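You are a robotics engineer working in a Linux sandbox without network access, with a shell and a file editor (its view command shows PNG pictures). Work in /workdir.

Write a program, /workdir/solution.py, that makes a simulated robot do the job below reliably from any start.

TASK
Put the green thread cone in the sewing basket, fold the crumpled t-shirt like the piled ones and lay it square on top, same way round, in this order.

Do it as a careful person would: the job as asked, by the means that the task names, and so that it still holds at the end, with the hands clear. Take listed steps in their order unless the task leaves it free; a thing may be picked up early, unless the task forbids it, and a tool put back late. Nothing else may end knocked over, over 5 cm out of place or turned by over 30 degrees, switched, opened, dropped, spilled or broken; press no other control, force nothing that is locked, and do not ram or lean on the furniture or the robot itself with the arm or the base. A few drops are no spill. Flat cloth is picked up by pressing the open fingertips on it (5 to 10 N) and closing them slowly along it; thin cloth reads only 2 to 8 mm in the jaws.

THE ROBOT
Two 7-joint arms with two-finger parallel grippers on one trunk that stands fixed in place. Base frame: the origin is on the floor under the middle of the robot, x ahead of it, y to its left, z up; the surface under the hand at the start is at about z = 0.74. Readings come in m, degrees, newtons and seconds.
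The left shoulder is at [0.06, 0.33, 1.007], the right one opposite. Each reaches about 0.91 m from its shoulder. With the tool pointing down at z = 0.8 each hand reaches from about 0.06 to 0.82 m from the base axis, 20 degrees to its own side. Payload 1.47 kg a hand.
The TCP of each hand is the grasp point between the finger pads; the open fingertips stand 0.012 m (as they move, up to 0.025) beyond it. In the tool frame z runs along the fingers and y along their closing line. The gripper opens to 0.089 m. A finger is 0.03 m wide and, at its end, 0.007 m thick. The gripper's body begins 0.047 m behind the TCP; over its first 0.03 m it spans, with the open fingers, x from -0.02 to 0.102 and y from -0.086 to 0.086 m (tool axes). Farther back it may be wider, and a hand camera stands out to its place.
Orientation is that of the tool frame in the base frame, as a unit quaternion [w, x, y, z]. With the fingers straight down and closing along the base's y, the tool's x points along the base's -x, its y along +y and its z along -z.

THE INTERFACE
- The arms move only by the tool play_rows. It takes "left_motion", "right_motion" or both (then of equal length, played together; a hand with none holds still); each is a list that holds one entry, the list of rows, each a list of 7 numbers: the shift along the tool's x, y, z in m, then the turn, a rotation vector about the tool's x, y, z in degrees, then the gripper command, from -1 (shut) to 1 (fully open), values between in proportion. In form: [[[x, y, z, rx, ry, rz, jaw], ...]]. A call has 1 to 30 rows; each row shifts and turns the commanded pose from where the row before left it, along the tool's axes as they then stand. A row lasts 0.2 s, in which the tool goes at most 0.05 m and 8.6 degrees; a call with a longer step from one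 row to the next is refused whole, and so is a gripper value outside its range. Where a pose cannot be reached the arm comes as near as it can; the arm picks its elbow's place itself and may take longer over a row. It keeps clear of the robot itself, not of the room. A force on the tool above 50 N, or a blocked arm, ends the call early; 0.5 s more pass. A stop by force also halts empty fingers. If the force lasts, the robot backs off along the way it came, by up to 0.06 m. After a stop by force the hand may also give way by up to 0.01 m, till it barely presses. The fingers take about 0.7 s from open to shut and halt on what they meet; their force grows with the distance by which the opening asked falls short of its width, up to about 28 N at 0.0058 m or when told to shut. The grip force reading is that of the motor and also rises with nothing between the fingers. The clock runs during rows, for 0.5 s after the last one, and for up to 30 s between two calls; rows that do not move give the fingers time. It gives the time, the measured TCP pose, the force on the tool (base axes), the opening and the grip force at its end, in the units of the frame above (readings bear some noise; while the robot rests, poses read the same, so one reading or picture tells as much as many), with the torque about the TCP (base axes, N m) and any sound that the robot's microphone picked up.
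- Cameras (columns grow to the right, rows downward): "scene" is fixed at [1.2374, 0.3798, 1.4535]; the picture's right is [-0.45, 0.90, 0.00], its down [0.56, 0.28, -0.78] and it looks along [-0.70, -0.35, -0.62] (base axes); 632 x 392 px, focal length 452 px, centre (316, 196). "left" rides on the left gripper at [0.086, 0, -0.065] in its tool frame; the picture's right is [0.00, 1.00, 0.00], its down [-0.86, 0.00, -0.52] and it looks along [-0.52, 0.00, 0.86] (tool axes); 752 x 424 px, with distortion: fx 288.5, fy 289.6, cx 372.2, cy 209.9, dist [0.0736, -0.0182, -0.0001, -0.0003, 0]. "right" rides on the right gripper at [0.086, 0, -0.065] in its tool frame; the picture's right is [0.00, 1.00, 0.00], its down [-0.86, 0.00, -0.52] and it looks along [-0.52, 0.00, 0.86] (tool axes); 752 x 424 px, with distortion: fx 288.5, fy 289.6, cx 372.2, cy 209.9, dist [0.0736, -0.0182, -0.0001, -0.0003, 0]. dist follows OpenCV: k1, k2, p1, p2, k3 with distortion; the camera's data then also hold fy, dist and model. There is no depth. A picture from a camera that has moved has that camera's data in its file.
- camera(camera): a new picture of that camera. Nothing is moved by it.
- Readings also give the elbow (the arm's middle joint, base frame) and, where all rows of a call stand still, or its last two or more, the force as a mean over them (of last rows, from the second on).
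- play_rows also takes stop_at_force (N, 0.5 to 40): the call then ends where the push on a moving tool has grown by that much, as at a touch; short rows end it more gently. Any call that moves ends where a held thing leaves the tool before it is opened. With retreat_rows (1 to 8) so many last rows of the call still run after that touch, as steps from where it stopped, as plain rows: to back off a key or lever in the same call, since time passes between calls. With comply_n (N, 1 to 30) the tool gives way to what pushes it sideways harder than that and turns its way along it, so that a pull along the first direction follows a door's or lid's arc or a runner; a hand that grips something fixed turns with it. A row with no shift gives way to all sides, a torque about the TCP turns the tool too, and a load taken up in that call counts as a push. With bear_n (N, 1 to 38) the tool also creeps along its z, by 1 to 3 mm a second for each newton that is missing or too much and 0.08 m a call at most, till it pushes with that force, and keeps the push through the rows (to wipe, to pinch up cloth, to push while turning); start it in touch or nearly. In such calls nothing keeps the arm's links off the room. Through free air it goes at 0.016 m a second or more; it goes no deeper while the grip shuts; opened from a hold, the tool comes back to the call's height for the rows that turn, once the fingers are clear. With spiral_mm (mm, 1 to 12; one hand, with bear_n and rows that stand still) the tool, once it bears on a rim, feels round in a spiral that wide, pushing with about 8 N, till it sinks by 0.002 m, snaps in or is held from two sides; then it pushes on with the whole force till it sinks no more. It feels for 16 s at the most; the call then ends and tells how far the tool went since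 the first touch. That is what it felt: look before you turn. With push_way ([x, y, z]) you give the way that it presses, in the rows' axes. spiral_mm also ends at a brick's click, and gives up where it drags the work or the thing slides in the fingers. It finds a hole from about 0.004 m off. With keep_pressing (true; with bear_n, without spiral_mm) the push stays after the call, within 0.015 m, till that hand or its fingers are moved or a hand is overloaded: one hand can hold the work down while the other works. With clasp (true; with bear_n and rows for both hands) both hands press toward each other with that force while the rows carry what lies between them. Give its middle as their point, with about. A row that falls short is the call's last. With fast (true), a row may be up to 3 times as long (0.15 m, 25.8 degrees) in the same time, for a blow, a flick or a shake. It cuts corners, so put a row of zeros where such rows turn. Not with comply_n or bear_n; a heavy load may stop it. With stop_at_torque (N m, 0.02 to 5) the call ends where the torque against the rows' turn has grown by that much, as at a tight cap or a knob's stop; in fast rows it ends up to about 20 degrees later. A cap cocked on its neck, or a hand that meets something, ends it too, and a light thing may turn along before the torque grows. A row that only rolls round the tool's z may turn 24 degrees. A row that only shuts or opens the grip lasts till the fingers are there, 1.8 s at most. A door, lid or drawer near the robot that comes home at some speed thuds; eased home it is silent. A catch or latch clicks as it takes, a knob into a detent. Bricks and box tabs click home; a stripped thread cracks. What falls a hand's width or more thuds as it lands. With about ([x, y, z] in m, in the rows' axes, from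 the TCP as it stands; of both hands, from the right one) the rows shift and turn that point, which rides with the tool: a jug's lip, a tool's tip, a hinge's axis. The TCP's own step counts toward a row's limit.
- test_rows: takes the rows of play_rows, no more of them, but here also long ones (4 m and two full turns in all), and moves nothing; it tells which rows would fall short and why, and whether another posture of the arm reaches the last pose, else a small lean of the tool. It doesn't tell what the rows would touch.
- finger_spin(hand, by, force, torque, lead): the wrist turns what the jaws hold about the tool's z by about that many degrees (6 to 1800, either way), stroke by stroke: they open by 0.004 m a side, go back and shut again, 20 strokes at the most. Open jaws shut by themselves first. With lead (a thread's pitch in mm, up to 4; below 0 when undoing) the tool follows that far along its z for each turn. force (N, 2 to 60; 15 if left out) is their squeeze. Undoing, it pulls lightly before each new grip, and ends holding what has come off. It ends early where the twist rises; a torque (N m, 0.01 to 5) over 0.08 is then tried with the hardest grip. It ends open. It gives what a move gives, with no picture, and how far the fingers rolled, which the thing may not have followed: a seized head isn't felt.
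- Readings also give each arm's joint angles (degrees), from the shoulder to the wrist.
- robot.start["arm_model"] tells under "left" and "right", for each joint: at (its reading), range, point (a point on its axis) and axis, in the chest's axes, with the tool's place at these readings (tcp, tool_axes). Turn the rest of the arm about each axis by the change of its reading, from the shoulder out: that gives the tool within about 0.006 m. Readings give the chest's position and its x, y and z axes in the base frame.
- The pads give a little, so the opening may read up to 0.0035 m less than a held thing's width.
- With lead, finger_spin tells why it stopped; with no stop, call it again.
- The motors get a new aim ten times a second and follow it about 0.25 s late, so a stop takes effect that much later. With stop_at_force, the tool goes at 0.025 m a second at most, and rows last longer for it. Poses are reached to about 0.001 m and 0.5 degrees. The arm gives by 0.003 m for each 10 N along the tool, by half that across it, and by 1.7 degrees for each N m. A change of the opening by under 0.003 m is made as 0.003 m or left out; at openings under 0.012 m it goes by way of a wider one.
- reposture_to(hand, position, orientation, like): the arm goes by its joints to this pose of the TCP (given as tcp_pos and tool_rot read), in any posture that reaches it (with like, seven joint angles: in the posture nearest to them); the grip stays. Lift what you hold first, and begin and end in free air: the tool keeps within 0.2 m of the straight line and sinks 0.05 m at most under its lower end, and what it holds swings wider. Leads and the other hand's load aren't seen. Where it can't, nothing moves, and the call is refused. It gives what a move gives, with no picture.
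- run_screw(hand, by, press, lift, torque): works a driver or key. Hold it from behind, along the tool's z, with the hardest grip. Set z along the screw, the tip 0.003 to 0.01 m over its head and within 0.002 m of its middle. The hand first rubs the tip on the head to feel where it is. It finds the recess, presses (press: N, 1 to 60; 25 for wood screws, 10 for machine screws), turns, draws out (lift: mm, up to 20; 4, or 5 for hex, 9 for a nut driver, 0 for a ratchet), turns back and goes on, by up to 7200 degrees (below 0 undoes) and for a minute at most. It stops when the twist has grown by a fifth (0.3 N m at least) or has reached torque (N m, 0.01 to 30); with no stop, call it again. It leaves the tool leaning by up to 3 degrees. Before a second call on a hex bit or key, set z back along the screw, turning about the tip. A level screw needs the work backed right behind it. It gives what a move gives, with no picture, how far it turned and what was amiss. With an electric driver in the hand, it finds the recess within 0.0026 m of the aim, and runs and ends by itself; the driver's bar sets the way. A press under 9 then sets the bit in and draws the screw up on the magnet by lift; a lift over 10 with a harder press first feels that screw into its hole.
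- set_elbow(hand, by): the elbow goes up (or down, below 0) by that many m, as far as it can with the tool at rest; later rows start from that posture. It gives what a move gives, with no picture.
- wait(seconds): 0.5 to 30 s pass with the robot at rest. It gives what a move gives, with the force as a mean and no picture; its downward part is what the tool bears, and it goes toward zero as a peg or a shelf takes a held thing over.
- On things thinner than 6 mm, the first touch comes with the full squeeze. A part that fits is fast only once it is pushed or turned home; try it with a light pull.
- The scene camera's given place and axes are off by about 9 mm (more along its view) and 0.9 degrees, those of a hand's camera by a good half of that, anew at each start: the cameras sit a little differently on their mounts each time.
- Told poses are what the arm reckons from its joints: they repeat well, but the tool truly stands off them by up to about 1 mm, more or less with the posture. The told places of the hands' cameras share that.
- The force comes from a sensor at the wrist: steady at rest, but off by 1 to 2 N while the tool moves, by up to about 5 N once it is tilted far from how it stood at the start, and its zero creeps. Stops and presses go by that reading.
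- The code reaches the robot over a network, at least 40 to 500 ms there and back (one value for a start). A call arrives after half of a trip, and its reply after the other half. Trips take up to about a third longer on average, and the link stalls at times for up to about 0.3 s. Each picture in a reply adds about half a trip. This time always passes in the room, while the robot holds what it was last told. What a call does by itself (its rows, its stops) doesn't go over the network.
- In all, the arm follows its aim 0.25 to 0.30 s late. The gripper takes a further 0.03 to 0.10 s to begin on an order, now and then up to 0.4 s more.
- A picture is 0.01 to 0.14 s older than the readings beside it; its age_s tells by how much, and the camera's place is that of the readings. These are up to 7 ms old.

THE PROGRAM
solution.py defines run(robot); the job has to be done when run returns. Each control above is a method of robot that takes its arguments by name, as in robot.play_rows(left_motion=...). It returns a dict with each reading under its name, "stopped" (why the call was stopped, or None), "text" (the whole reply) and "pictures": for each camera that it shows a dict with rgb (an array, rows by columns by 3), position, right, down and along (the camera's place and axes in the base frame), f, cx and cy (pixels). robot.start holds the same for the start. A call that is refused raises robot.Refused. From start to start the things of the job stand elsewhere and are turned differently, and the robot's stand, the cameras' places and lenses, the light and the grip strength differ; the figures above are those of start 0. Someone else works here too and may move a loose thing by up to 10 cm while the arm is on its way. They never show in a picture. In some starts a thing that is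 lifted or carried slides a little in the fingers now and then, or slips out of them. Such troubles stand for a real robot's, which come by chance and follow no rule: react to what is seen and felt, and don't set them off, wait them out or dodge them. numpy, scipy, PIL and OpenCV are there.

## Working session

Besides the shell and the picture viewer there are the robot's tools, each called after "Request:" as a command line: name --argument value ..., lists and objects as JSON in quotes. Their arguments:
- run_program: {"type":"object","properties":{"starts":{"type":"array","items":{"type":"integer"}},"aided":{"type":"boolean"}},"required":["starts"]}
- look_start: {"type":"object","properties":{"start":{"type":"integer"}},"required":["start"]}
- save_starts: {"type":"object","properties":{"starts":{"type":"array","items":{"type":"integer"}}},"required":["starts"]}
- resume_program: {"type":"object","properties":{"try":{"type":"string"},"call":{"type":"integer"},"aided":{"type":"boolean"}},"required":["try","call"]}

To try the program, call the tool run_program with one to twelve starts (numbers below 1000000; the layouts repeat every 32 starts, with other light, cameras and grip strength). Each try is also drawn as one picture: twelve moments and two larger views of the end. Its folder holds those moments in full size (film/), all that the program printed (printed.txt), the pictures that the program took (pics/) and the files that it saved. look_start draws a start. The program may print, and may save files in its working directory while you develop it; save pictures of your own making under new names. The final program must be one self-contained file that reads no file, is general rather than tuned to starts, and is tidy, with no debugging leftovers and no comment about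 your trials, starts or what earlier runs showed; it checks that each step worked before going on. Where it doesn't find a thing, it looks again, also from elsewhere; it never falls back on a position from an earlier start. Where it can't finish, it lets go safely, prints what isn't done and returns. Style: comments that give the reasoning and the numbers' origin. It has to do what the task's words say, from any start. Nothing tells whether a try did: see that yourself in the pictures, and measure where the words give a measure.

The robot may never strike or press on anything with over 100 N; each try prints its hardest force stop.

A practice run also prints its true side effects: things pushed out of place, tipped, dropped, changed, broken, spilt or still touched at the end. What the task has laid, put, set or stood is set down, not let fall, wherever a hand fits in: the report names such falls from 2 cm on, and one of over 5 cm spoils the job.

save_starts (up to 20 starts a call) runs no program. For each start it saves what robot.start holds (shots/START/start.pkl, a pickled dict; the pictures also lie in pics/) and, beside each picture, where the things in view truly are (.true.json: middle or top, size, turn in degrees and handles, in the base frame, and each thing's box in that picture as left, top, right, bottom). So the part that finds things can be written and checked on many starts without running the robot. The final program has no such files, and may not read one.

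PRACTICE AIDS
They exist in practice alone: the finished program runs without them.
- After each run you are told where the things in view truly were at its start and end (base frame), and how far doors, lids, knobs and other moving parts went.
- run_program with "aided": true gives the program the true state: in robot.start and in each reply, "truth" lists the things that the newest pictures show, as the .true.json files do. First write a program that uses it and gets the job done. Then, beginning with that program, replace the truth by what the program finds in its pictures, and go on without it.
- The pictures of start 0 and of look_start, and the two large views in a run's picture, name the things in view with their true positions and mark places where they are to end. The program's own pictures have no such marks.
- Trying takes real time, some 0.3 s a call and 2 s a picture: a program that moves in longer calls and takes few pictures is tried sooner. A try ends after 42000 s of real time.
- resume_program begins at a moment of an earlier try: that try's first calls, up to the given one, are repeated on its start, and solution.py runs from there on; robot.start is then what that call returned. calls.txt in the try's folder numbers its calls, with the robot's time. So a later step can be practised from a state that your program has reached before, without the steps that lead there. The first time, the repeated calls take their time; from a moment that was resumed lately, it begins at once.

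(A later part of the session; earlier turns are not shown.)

View /workdir/dev/v2.png

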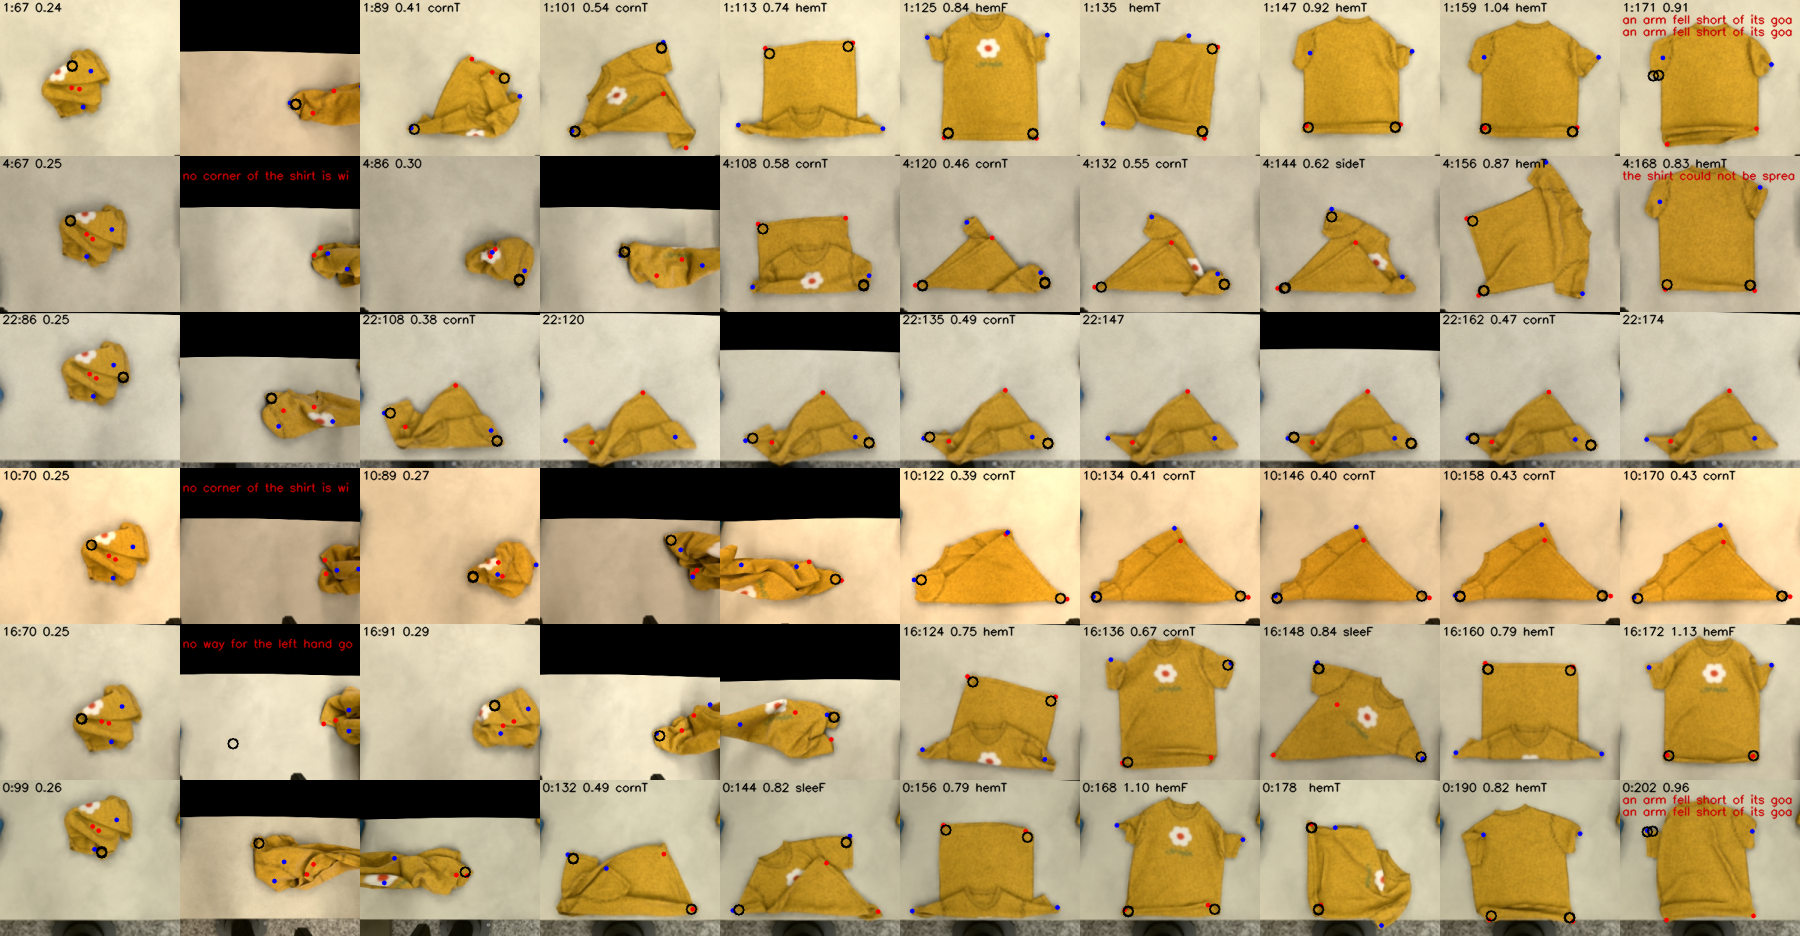

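View /workdir/dev/v.png

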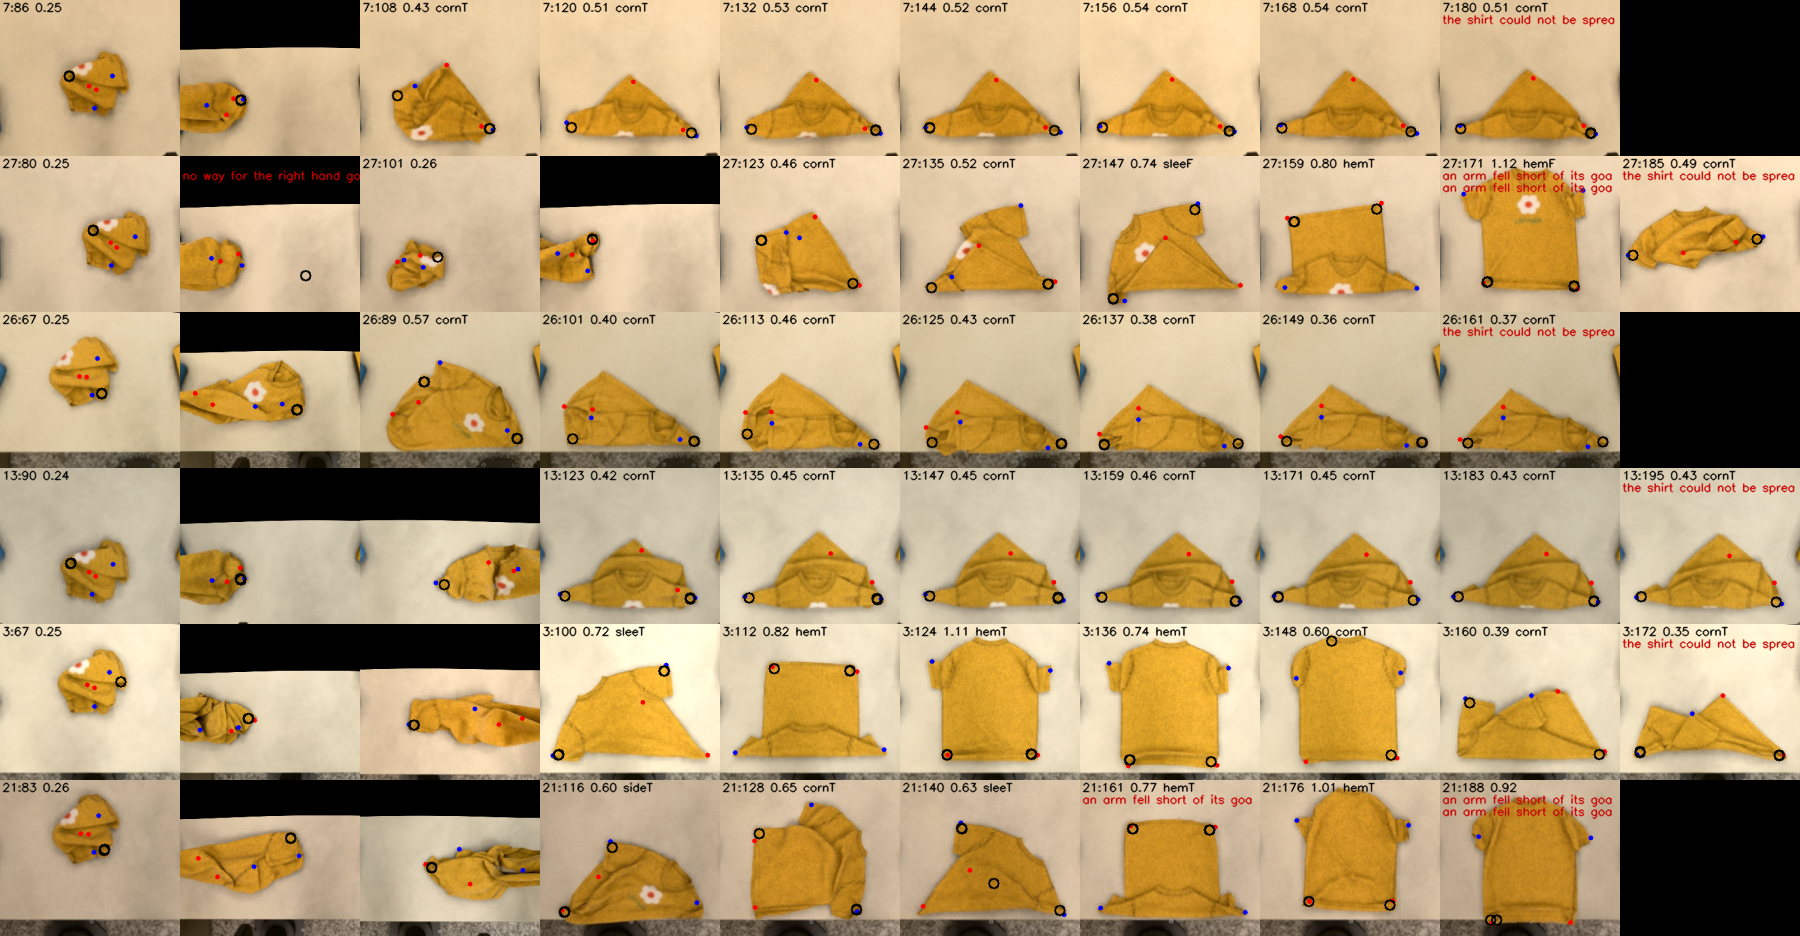

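```bash
cd /workdir; ls; wc -l src/*.py dev/*.py; cat src/a_core.py
```

```text
dev
pics
runs
shots
solution.py
src
start0
   297 src/a_core.py
   174 src/b_see.py
   157 src/c_shirt.py
   296 src/d_bench.py
   127 src/e_cone.py
   188 src/f_spread.py
   120 src/g_fold.py
    67 dev/aid.py
    24 dev/c1.py
    14 dev/dbg.py
    17 dev/f1.py
     9 dev/f2.py
     9 dev/f3.py
    19 dev/k1.py
   186 dev/lib.py
    20 dev/m1.py
    31 dev/m2.py
    66 dev/mock.py
    17 dev/mont.py
    25 dev/o1.py
    32 dev/seq.py
    12 dev/show.py
    22 dev/t1.py
    24 dev/t2.py
    18 dev/t3.py
    56 dev/t4.py
   149 dev/t5.py
    13 dev/t6.py
     7 dev/variants.py
  2196 total
"""Put the thread cone in the basket, then spread, fold and pile the t-shirt."""
import itertools

import cv2
import numpy as np
from scipy.ndimage import gaussian_filter1d
from scipy.optimize import least_squares
from scipy.spatial import cKDTree
from scipy.spatial.transform import Rotation

HANDS = ("left", "right")
SIDE = {"left": 1.0, "right": -1.0}
OTHER = {"left": "right", "right": "left"}
SHOULDER = {h: np.array([0.06, 0.33 * SIDE[h], 1.007]) for h in HANDS}
OPEN = 0.089          # widest opening of the jaws
TIP = 0.025           # fingertips beyond the TCP at openings under about 0.05 m
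# The arm, from robot.start["arm_model"]: the wrist centre lies 0.247 m behind
# the TCP and 0.076 m to the side of the tool's axis. Stretched out it is
# 0.649 m from the shoulder, folded up 0.14 m; a margin is kept at both ends.
WRIST_BACK, WRIST_SIDE, SPAN_MIN, SPAN_MAX = 0.247, 0.076, 0.21, 0.625
UPPER_ARM, FOREARM = 0.298, 0.351


class Trouble(Exception):
    """A step did not work out; the caller may look again and retry."""


# ------------------------------------------------------------------ geometry

def unit(v):
    v = np.asarray(v, float)
    return v / max(np.linalg.norm(v), 1e-9)


def perp(v):
    """v turned a quarter turn to the left."""
    return np.array([-v[1], v[0]])


def heading(v):
    return np.degrees(np.arctan2(v[1], v[0]))


def direction(degrees):
    return np.array([np.cos(np.radians(degrees)), np.sin(np.radians(degrees))])


def dist(a, b):
    return float(np.linalg.norm(np.subtract(a, b)))


def wrap(degrees):
    return (degrees + 180.0) % 360.0 - 180.0


# A pose is seven numbers: the point between the fingertips (x, y, z), the lean
# of the fingers from straight down toward +x and +y and the yaw (degrees), and
# the opening. At yaw 180 the jaws close along y and the camera is on the far
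# side; that is also the middle of the last joint's range.
XY, Z, LEAN, YAW, GAP = slice(0, 2), 2, slice(3, 5), 5, 6


def pose(xy, z, yaw, lean=(0.0, 0.0), gap=0.0):
    return np.array([xy[0], xy[1], z, lean[0], lean[1], yaw, gap], float)


def changed(s, xy=None, z=None, yaw=None, lean=None, gap=None):
    s = s.copy()
    for part, value in ((XY, xy), (Z, z), (YAW, yaw), (LEAN, lean), (GAP, gap)):
        if value is not None:
            s[part] = value
    return s


def tilt(lean):
    return cv2.Rodrigues(np.radians([lean[1], -lean[0], 0.0]))[0]


def axes(s):
    """The tool's axes as columns."""
    c, n = direction(s[YAW])
    return tilt(s[LEAN]) @ np.array([[-c, -n, 0.0], [-n, c, 0.0], [0.0, 0.0, -1.0]])


def tcp(s):
    return s[:3] - TIP * axes(s)[:, 2]


def backed(s, by):
    """The pose drawn back along the fingers."""
    s = s.copy()
    s[:3] -= by * axes(s)[:, 2]
    return s


def azimuth(hand, s):
    """The way that the arm points, seen from above."""
    return heading((backed(s, WRIST_BACK)[:3] - SHOULDER[hand])[:2])


def span(hand, s):
    """Distance from the shoulder to the wrist centre."""
    along = axes(s)[:, 2]
    w = s[:3] - (TIP + WRIST_BACK) * along - SHOULDER[hand]
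    ahead = w @ along
    return float(np.hypot(ahead, np.linalg.norm(w - ahead * along) - WRIST_SIDE))


def reachable(hand, s):
    return SPAN_MIN <= span(hand, s) <= SPAN_MAX


def within_reach(hand, s):
    """The pose, its fingers leant away from (or toward) the shoulder as far as the reach asks."""
    out = unit(s[XY] - SHOULDER[hand][:2])
    sign = 1.0 if span(hand, s) > SPAN_MAX else -1.0
    for extra in np.arange(0.0, 80.0, 2.0):
        t = changed(s, lean=s[LEAN] + sign * extra * out)
        if reachable(hand, t):
            return t
    raise Trouble("a place is out of the %s arm's reach" % hand)


def far_out(hand, xy, z):
    """Whether a hand would have to lean by more than about 55 degrees to get to a place."""
    return span(hand, pose(xy, z, 180.0, 55 * unit(xy - SHOULDER[hand][:2]))) > SPAN_MAX - 0.005


def yaw_strain(hand, s):
    """Roughly the last joint's angle; it ends at 175 degrees either way."""
    return abs(s[YAW] - 180.0 - azimuth(hand, s))


def yaws_closing_along(hand, xy, way):
    """The yaws, nearest to the middle of the range first, at which the jaws close along way."""
    middle = 180.0 + heading(np.asarray(xy) - SHOULDER[hand][:2])
    first = middle + wrap(2 * (heading(way) - 90.0 - middle)) / 2
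    second = first + (180.0 if first < middle else -180.0)
    return [yaw for yaw in (first, second) if abs(yaw - middle) < 155.0]


def finger_drop(s):
    """How far the lowest corner of a finger (0.03 m wide, 0.007 m thick) is under the pose's point."""
    R = axes(s)
    return 0.015 * abs(R[2, 0]) + (s[GAP] / 2 + 0.007) * abs(R[2, 1])


def hand_points(s):
    """Corners of the fingertips, then of the gripper's body and of its camera, from the data sheet."""
    outer, half = s[GAP] / 2 + 0.007, 0.05 + s[GAP] * 0.4
    corners = [(x, y, TIP) for x in (-0.012, 0.012) for y in (-outer, outer)]
    corners += [(x, y, -0.047) for x in (-0.02, 0.03) for y in (-half, 0.0, half)]
    corners += [(x, y, z) for x in (0.065, 0.102) for y in (-0.022, 0.022) for z in (-0.047, -0.085)]
    return tcp(s) + np.array(corners) @ axes(s).T


# The hand as a chain of balls in the tool's axes: x, y, z and radius.
HAND_BALLS = np.array([(0, 0, 0.01, 0.022), (0, 0, -0.03, 0.03), (0, 0.04, -0.07, 0.032), (0, -0.04, -0.07, 0.032),
                       (0.085, 0, -0.068, 0.03), (0.06, 0, -0.12, 0.025), (0, 0, -0.12, 0.055),
                       (0, 0, -0.18, 0.055), (0, 0, -0.25, 0.06)])


def arm_balls(hand, s):
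    """Middles and radii of balls that cover hand and forearm, with the elbow up."""
    R, point = axes(s), tcp(s)
    wrist = point - WRIST_BACK * R[:, 2]
    back = SHOULDER[hand] - wrist
    wrist = wrist + WRIST_SIDE * unit(back - (back @ R[:, 2]) * R[:, 2])
    out, length = unit(wrist - SHOULDER[hand]), np.clip(dist(wrist, SHOULDER[hand]), 0.1, 0.645)
    ahead = (UPPER_ARM ** 2 - FOREARM ** 2 + length ** 2) / (2 * length)
    rise = np.sqrt(max(UPPER_ARM ** 2 - ahead ** 2, 0.0))
    elbow = SHOULDER[hand] + ahead * out + rise * unit((0, 0, 1) - out[2] * out)
    middles = np.vstack([point + HAND_BALLS[:, :3] @ R.T, np.linspace(wrist, elbow, 6)])
    return middles, np.r_[HAND_BALLS[:, 3], [0.06] * 6]


def gap_between(a, b):
    """Free space between two sets of balls."""
    return float((np.linalg.norm(a[0][:, None] - b[0][None], axis=2) - a[1][:, None] - b[1][None]).min())


# -------------------------------------------------------------------- motion

class Arms:
    """Moves the hands through poses and keeps track of what was commanded."""

    def __init__(self, robot):
        self.robot = robot
        self.reading = robot.start
        self.at = {}
        for hand in HANDS:
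            self.at[hand] = self.measured(hand, self.width(hand) if self.width(hand) > 0.012 else 0.0)

    def width(self, hand):
        return self.reading[hand + "_gripper_width"]

    def force(self, hand):
        return np.array(self.reading[hand + "_force"], float)

    def holds(self, hand):
        """Empty jaws read 0.0000 m when shut, the thinnest hold of cloth 0.0015 m."""
        return self.at[hand][GAP] == 0.0 and self.width(hand) > 0.0006

    def measured(self, hand, gap):
        w, x, y, z = self.reading[hand + "_tool_rot"]
        R = Rotation.from_quat([x, y, z, w]).as_matrix()
        along = R[:, 2]
        lean = unit(along[:2]) * np.degrees(np.arctan2(np.hypot(*along[:2]), -along[2]))
        tip = np.array(self.reading[hand + "_tcp_pos"]) + TIP * along
        s = pose(tip, tip[2], heading(-(tilt(lean).T @ R)[:2, 0]), lean, gap)
        # Of the yaws that differ by whole turns, the last joint tells the true one.
        near = 180.0 + azimuth(hand, s) + SIDE[hand] * self.reading[hand + "_joint angles"][6]
        s[YAW] = near + wrap(s[YAW] - near)
        return s

    def picture(self, camera):
        return self.robot.camera(camera=camera)["pictures"][camera]

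    def steps(self, paths, step, turn):
        """Poses for each row; both hands pass their waypoints together."""
        rows = {h: [self.at[h]] for h in paths}
        for goals in zip(*paths.values()):
            moves = {h: goal - rows[h][-1] for h, goal in zip(paths, goals)}
            count = 1
            for move in moves.values():
                angle = np.hypot(np.linalg.norm(move[LEAN]), move[YAW]) + 0.3 * np.linalg.norm(move[LEAN])
                length = np.linalg.norm(move[:3]) + TIP * np.radians(np.linalg.norm(move[LEAN]))
                count = max(count, int(np.ceil(max(length / step, angle / turn) - 1e-6)))
            for hand, move in moves.items():
                first = rows[hand][-1]
                rows[hand] += [first + move * k / count for k in range(1, count + 1)]
        return rows

    @staticmethod
    def encode(poses):
        rows = []
        for a, b in zip(poses, poses[1:]):
            R = axes(a)
            spin = np.degrees(Rotation.from_matrix(R.T @ axes(b)).as_rotvec())
            jaw = np.clip(2 * b[GAP] / OPEN - 1, -1, 1)
            rows.append([float(v) for v in (*(R.T @ (tcp(b) - tcp(a))), *spin, jaw)])
        return [rows]

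    def apart(self, **paths):
        """The least free space between the arms on these paths."""
        rows = self.steps(paths, 0.04, 20.0)
        count = len(next(iter(rows.values())))
        left, right = (rows.get(h, [self.at[h]] * count)[1:] for h in HANDS)
        return min(gap_between(arm_balls("left", a), arm_balls("right", b)) for a, b in zip(left, right))

    def feasible(self, **paths):
        """Whether the arms stay apart on these paths and the robot finds no fault with them."""
        if self.apart(**paths) < 0.005:
            return False
        rows = self.steps(paths, 0.12, 30.0)
        try:
            reply = self.robot.test_rows(**{h + "_motion": self.encode(r[:31]) for h, r in rows.items()})
        except self.robot.Refused:
            return False
        return "short" not in reply["text"]

    def move(self, step=0.045, turn=8.0, touch=None, **paths):
        """Play the paths. With touch (N) a contact ends the move, and True is returned."""
        rows = self.steps(paths, step, turn)
        count = len(next(iter(rows.values()))) - 1
        options = {"stop_at_force": touch} if touch else {}
        for first in range(0, count, 30):
            part = {h: r[first:first + 31] for h, r in rows.items()}
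            self.reading = self.robot.play_rows(**{h + "_motion": self.encode(r) for h, r in part.items()}, **options)
            stopped = self.reading["stopped"]
            short = "out of reach" in self.reading["text"]
            for hand, poses in part.items():
                gap = poses[-1][GAP]
                if stopped or short:
                    gap = min(poses, key=lambda s: dist(tcp(s), self.reading[hand + "_tcp_pos"]))[GAP]
                self.at[hand] = self.measured(hand, gap) if stopped or short else poses[-1]
            if stopped and touch and "as much as was asked" in stopped:
                return True
            if stopped:
                raise Trouble(stopped)
            if short and any(dist(self.at[h][:3], p[-1][:3]) > 0.008 for h, p in part.items()):
                raise Trouble("an arm fell short of its goal")
        return False

    def reset(self, hand, s):
        """Go to a pose by the joints, into the plain posture: elbow up, wrist untwisted."""
        x, y, z, w = Rotation.from_matrix(axes(s)).as_quat()
        like = [-SIDE[hand] * azimuth(hand, s), -10.0, 0.0, 115.0, 0.0, 70.0,
                SIDE[hand] * (s[YAW] - 180.0 - azimuth(hand, s))]
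        try:
            self.reading = self.robot.reposture_to(hand=hand, position=[float(v) for v in tcp(s)],
                                                   orientation=[float(v) for v in (w, x, y, z)],
                                                   like=[float(v) for v in like])
        except self.robot.Refused as refusal:
            raise Trouble(str(refusal))
        gap = self.at[hand][GAP]
        self.at[hand] = self.measured(hand, gap) if self.reading["stopped"] else changed(s, gap=gap)
```

```bash
cd /workdir; cat src/b_see.py src/c_shirt.py
```

```text
# -------------------------------------------------------------------- seeing

CELL = 0.002          # side of a cell in the maps of the table; about a pixel from 0.55 m up
ORIGIN = np.array([0.08, -1.05])
SHAPE = (560, 1050)   # cells along x and along y: everything that the arms can get near

# Hue (degrees), least saturation and least brightness (of 255). In pictures
# under all lights the shirts had hue 31-45 and saturation over 165, the table
# saturation under 90.
YELLOW, BLUE, GREEN, RED = (28, 56, 128, 45), (192, 225, 95, 50), (95, 165, 80, 22), (-15, 22, 125, 110)


def to_cell(xy):
    """OpenCV's (column, row) of a place in the maps."""
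    return ((np.asarray(xy) - ORIGIN) / CELL)[..., ::-1]


def to_place(cell):
    return np.asarray(cell, float)[..., ::-1] * CELL + ORIGIN


def filled(*polygons):
    mask = np.zeros(SHAPE, np.uint8)
    for polygon in polygons:
        cv2.fillPoly(mask, [np.round(to_cell(polygon) * 8).astype(np.int32)], 1, shift=3)
    return mask > 0


def morph(mask, operation, radius):
    size = 2 * int(round(radius / CELL)) + 1
    disc = cv2.getStructuringElement(cv2.MORPH_ELLIPSE, (size, size))
    return cv2.morphologyEx(mask.astype(np.uint8), operation, disc) > 0


def outlines(mask, least_area):
    """Outer outlines in the base frame, the largest first, each running anticlockwise seen from above."""
    found = cv2.findContours(mask.astype(np.uint8), cv2.RETR_EXTERNAL, cv2.CHAIN_APPROX_NONE)[0]
    found = [to_place(c[:, 0]) for c in found if cv2.contourArea(c) * CELL ** 2 >= least_area]
    found = [c if cv2.contourArea(c.astype(np.float32), True) > 0 else c[::-1] for c in found]
    return sorted(found, key=area, reverse=True)


def area(polygon):
    return cv2.contourArea(np.asarray(polygon, np.float32))


def middle(polygon):
    m = cv2.moments(np.asarray(polygon, np.float32))
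    return np.array([m["m10"], m["m01"]]) / m["m00"]


def depth_in(polygon, xy):
    """Distance from a place to the polygon's edge; below zero outside."""
    return cv2.pointPolygonTest(np.asarray(polygon, np.float32), (float(xy[0]), float(xy[1])), True)


def box_around(polygon):
    """Middle, way of the long side, length and width of the smallest box round a polygon."""
    centre, (a, b), angle = cv2.minAreaRect(np.asarray(polygon, np.float32) * 1000)
    way = direction(angle if a >= b else angle + 90)
    return np.array(centre) / 1000, way, max(a, b) / 1000, min(a, b) / 1000


def rectangle(centre, way, length, width):
    return np.array([centre + i * way * length / 2 + j * perp(way) * width / 2
                     for i, j in ((1, 1), (-1, 1), (-1, -1), (1, -1))])


def coloured(rgb, colour):
    low, high, saturation, brightness = colour
    hsv = cv2.cvtColor(rgb, cv2.COLOR_RGB2HSV_FULL)
    hue = (hsv[..., 0] * (360 / 256) - low) % 360
    return (hue <= high - low) & (hsv[..., 1] >= saturation) & (hsv[..., 2] >= brightness)


class View:
    """A picture with its camera. fix is the camera's shift and turn on its mount, in its own axes."""

    def __init__(self, picture, fix=np.zeros(6)):
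        self.picture = picture
        self.rgb = cv2.GaussianBlur(np.ascontiguousarray(picture["rgb"]), (0, 0), 0.7)
        self.K = np.array([[picture["f"], 0, picture["cx"]], [0, picture.get("fy", picture["f"]), picture["cy"]],
                           [0, 0, 1.0]])
        self.lens = np.array(picture.get("dist", np.zeros(5)), float)
        self.mount(fix)

    def mount(self, fix):
        told = np.array([self.picture[k] for k in ("right", "down", "along")], float).T
        self.position = np.array(self.picture["position"], float) + told @ fix[:3]
        self.axes = told @ cv2.Rodrigues(np.array(fix[3:], float))[0]

    def pixels(self, points):
        local = (np.asarray(points, float) - self.position) @ self.axes
        ahead = local[..., 2]
        x, y = (local[..., i] / np.maximum(ahead, 1e-3) for i in (0, 1))
        r2 = x * x + y * y
        k1, k2, p1, p2, k3 = self.lens
        gain = 1 + r2 * (k1 + r2 * (k2 + r2 * k3))
        u = self.K[0, 0] * (x * gain + 2 * p1 * x * y + p2 * (r2 + 2 * x * x)) + self.K[0, 2]
        v = self.K[1, 1] * (y * gain + p1 * (r2 + 2 * y * y) + 2 * p2 * x * y) + self.K[1, 2]
        # Far outside the picture the lens formula folds back on itself.
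        return np.where((r2 < 3.0)[..., None], np.stack([u, v], -1), -1000.0)

    def rays(self, pixels):
        flat = cv2.undistortPoints(np.asarray(pixels, float).reshape(-1, 1, 2), self.K, self.lens)[:, 0]
        return np.c_[flat, np.ones(len(flat))] @ self.axes.T

    def places(self, pixels, z):
        """Where the pixels' rays meet the level z."""
        rays = self.rays(pixels)
        return self.position[:2] + rays[:, :2] * ((z - self.position[2]) / np.minimum(rays[:, 2:], -1e-3))

    def map(self, z):
        """The picture laid on the level z, black where the camera doesn't see."""
        rows, columns = np.mgrid[:SHAPE[0], :SHAPE[1]]
        points = np.stack([rows * CELL + ORIGIN[0], columns * CELL + ORIGIN[1], np.full(SHAPE, z)], -1)
        return cv2.remap(self.rgb, self.pixels(points).astype(np.float32), None, cv2.INTER_LINEAR)

    def shows(self, outline, z):
        """Whether an outline is whole: it runs neither along the picture's border nor along a black finger."""
        u, v = self.pixels(np.c_[outline, np.full(len(outline), z)]).T
        rows, columns = self.rgb.shape[:2]
        if u.min() < 5 or v.min() < 5 or u.max() > columns - 6 or v.max() > rows - 6:
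            return False
        black = cv2.dilate((self.rgb.max(2) < 45).astype(np.uint8), np.ones((11, 11)))
        return (black[v.astype(int), u.astype(int)] * (v > 0.6 * rows)).sum() < 6

    def blobs(self, colour, least):
        """The pixels of each patch of a colour."""
        count, labels, stats, _ = cv2.connectedComponentsWithStats(coloured(self.rgb, colour).astype(np.uint8))
        return [np.argwhere(labels == k)[:, ::-1].astype(float) for k in range(1, count) if stats[k, 4] >= least]

    def spot(self, colour, near, within):
        """The middle pixel of the largest patch of a colour within so many m of a point, or None."""
        aim = self.pixels(near)
        reach = within * self.K[0, 0] / dist(near, self.position)
        close = [b for b in self.blobs(colour, 8) if dist(b.mean(0), aim) < reach]
        return max(close, key=len).mean(0) if close else None


def near_edge(rgb, xy):
    """The x of the table's near edge: going from a place toward the robot, where the pale, smooth top ends."""
    column, row = to_cell(xy).astype(int)
    band = np.ascontiguousarray(rgb[:row, column - 150:column + 150])
    hsv = cv2.cvtColor(band, cv2.COLOR_RGB2HSV_FULL)
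    pale = (hsv[..., 1] < 110) & (hsv[..., 2] > 70)
    level = np.median(hsv[-60:, :, 2][pale[-60:]])
    top = pale & (hsv[..., 2] > 0.78 * level)
    for colour in (YELLOW, BLUE, GREEN):
        top |= coloured(band, colour)
    off = np.nonzero(top.mean(1) < 0.45)[0]
    return ORIGIN[0] + CELL * (off[-1] if len(off) else 0)


def patches(rgb, colour, least_area):
    """Outlines of a colour in a map; specks are dropped, and seams and shadows closed."""
    mask = morph(coloured(rgb, colour), cv2.MORPH_CLOSE, 0.004)
    return outlines(morph(mask, cv2.MORPH_OPEN, 0.004), least_area)


def mark_on(rgb, outline, colour, least):
    """The middle of what is printed in a colour within an outline, if it has so many cells."""
    cells = np.argwhere(coloured(rgb, colour) & morph(filled(outline), cv2.MORPH_DILATE, 0.01))
    return to_place(np.median(cells, 0)[::-1]) if len(cells) >= least else None


def words_on(rgb, outline):
    """The middle of the lettering. Its thin green strokes blur into the yellow: they are just the greenest cells."""
    cells = np.argwhere(morph(filled(outline), cv2.MORPH_ERODE, 0.014)
                        & (cv2.cvtColor(rgb, cv2.COLOR_RGB2HSV_FULL)[..., 1] > 110))
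    red, green, _ = rgb[tuple(cells.T)].T + 1.0
    return to_place(np.median(cells[np.argsort(green / red)[-100:]], 0)[::-1])


# ----------------------------------------------------------------- the shirt

# The flat shirt as the hand camera measures it, in m from the middle of the hem
# (up the shirt, across it): hem corner, armpit, the cuff's two corners, neck.
HEM, ARMPIT, CUFF, SLEEVE, NECK = np.array([(0.0, 0.153), (0.225, 0.155), (0.208, 0.189), (0.283, 0.236),
                                            (0.400, 0.055)])
LENGTH = NECK[0]
FLOWER = np.array([0.278, 0.0])
PATTERN = np.array([p * (1, -1) for p in (HEM, ARMPIT, CUFF, SLEEVE, NECK)] + [NECK, SLEEVE, CUFF, ARMPIT, HEM])


def sampled(polygon, step):
    """Evenly spaced points round an anticlockwise polygon, and their outward normals."""
    closed = np.vstack([polygon, polygon[:1]])
    run = np.r_[0, np.cumsum(np.linalg.norm(np.diff(closed, axis=0), axis=1))]
    at = np.arange(step / 2, run[-1], step)
    points = np.stack([np.interp(at, run, closed[:, i]) for i in (0, 1)], 1)
    along = np.roll(points, -1, 0) - np.roll(points, 1, 0)
    along /= np.maximum(np.linalg.norm(along, axis=1, keepdims=True), 1e-9)
    return points, along[:, ::-1] * (1, -1)


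class Frame:
    """Places on the table by their distance from an origin, along a way and to its left."""

    def __init__(self, origin, angle):
        self.origin, self.angle = np.array(origin, float), angle
        self.up = direction(angle)
        self.left = perp(self.up)

    def turned(self, local):
        return np.asarray(local, float) @ np.array([self.up, self.left])

    def place(self, local):
        return self.origin + self.turned(local)

    def local(self, xy):
        return (np.asarray(xy, float) - self.origin) @ np.array([self.up, self.left]).T


class Corner:
    """A corner of the cloth's outline. share is the part of a disc round it that is cloth: 1/4 at a right angle."""

    def __init__(self, xy, inward, share):
        self.xy, self.inward, self.share = xy, inward, share


class Cloth:
    """The shirt as it lies: its outline, its corners and, if it shows, the red dot of its print."""

    def __init__(self, outline, dot):
        self.outline, self.dot = outline, dot
        self.mask = filled(outline)
        self.points, self.normals = sampled(gaussian_filter1d(outline, 2.0, axis=0, mode="wrap"), 0.004)
        self.inside = to_place(np.argwhere(self.mask[::2, ::2])[:, ::-1] * 2)
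        self.corners = self.find_corners()

    def find_corners(self, radius=0.03):
        near = cKDTree(self.inside).query_ball_point(self.points, radius)
        share = np.array([len(n) for n in near]) * (2 * CELL) ** 2 / (np.pi * radius ** 2)
        corners = []
        for i in np.argsort(share):
            xy = self.points[i]
            # The print's white petals make a false notch where they lie on the edge.
            on_print = self.dot is not None and dist(xy, self.dot) < 0.045
            if share[i] < 0.42 and not on_print and all(dist(xy, c.xy) > 0.035 for c in corners):
                corners.append(Corner(xy, unit(self.inside[near[i]].mean(0) - xy), share[i]))
        return corners

    def corner_near(self, xy, within):
        close = [c for c in self.corners if dist(c.xy, xy) < within]
        return min(close, key=lambda c: dist(c.xy, xy)) if close else None

    def spread(self):
        """The greatest distance across the cloth."""
        hull = cv2.convexHull(self.outline.astype(np.float32))[:, 0]
        return float(np.linalg.norm(hull[:, None] - hull[None], axis=2).max())


class Fit:
    """The flat pattern laid over the cloth so that as much of its edge as possible runs along the cloth's."""

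    STEP = 0.008
    points, normals = sampled(PATTERN, STEP)

    def __init__(self, cloth):
        self.cloth = cloth
        # An edge point counts as near only if it also faces the same way.
        self.tree = cKDTree(np.c_[cloth.points, 0.015 * cloth.normals])
        self.frame = max((self.refined(frame) for frame in self.guesses()), key=self.score)
        self.on_edge = self.matches(self.frame)
        self.matched = self.on_edge.sum() * self.STEP
        self.outside = self.area_outside(self.frame)

    def guesses(self):
        """Each pair of like-facing edge points votes for a place of the pattern, at each of 72 angles."""
        centre = np.array([0.55 * LENGTH, 0.0])
        low = middle(self.cloth.outline) - 0.3
        votes = []
        for angle in range(0, 360, 5):
            frame = Frame((0, 0), angle)
            i, j = np.nonzero(frame.turned(self.normals) @ self.cloth.normals.T > 0.94)
            cells = (self.cloth.points[j] - frame.turned(self.points - centre)[i] - low) / 0.01
            count = np.histogram2d(*cells.T, bins=60, range=[(0, 60)] * 2)[0].astype(np.float32)
            count = cv2.GaussianBlur(count, (0, 0), 0.8)
            peaks = np.argwhere((count == cv2.dilate(count, np.ones((5, 5)))) & (count > 0.6 * count.max()))
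            votes += [(count[tuple(p)], low + 0.01 * (p + 0.5) - frame.turned(centre), angle) for p in peaks]
        votes.sort(key=lambda vote: -vote[0])
        return [Frame(origin, angle) for _, origin, angle in votes[:60]]

    def nearest(self, frame):
        return self.tree.query(np.c_[frame.place(self.points), 0.015 * frame.turned(self.normals)])

    def refined(self, frame):
        for reach in (0.016, 0.013, 0.010, 0.008, 0.008):
            apart, j = self.nearest(frame)
            weight = 1 / (1 + (apart / reach) ** 4)
            arm, normal = frame.turned(self.points), frame.turned(self.normals)
            A = np.c_[normal, arm[:, 0] * normal[:, 1] - arm[:, 1] * normal[:, 0]]
            miss = ((self.cloth.points[j] - frame.origin - arm) * normal).sum(1)
            step = np.linalg.solve(A.T @ (A * weight[:, None]) + np.diag([0.5, 0.5, 0.02]), A.T @ (miss * weight))
            frame = Frame(frame.origin + step[:2], frame.angle + np.degrees(step[2]))
        return frame

    def matches(self, frame):
        return self.nearest(frame)[0] < 0.011

    def area_outside(self, frame):
        """Cloth more than 0.01 m outside of the pattern, in square metres."""
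        local = frame.local(self.cloth.inside[::4])
        apart, j = cKDTree(self.points).query(local)
        out = (apart > 0.01) & (((local - self.points[j]) * self.normals[j]).sum(1) > 0)
        return out.sum() * 4 * (2 * CELL) ** 2

    def shows_print(self, frame):
        return self.cloth.dot is not None and dist(self.cloth.dot, frame.place(FLOWER)) < 0.03

    def score(self, frame):
        edge = (1 / (1 + (self.nearest(frame)[0] / 0.01) ** 4)).sum() * self.STEP
        return edge - 15 * self.area_outside(frame) + 0.15 * self.shows_print(frame)

    def share(self, where):
        """The part of the pattern's edge, where a condition on (up, across) holds, that was found."""
        return self.on_edge[where(*self.points.T)].mean()

    def face_up(self):
        """Whether the front is on top; None if the chest is not spread out enough to tell."""
        if self.shows_print(self.frame):
            return True
        if self.cloth.dot is None and self.share(lambda up, across: up > SLEEVE[0]) > 0.4:
            return False
        return None

    def corner(self, landmark, side, within=0.04):
        return self.cloth.corner_near(self.frame.place(landmark * (1, side)), within)
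```

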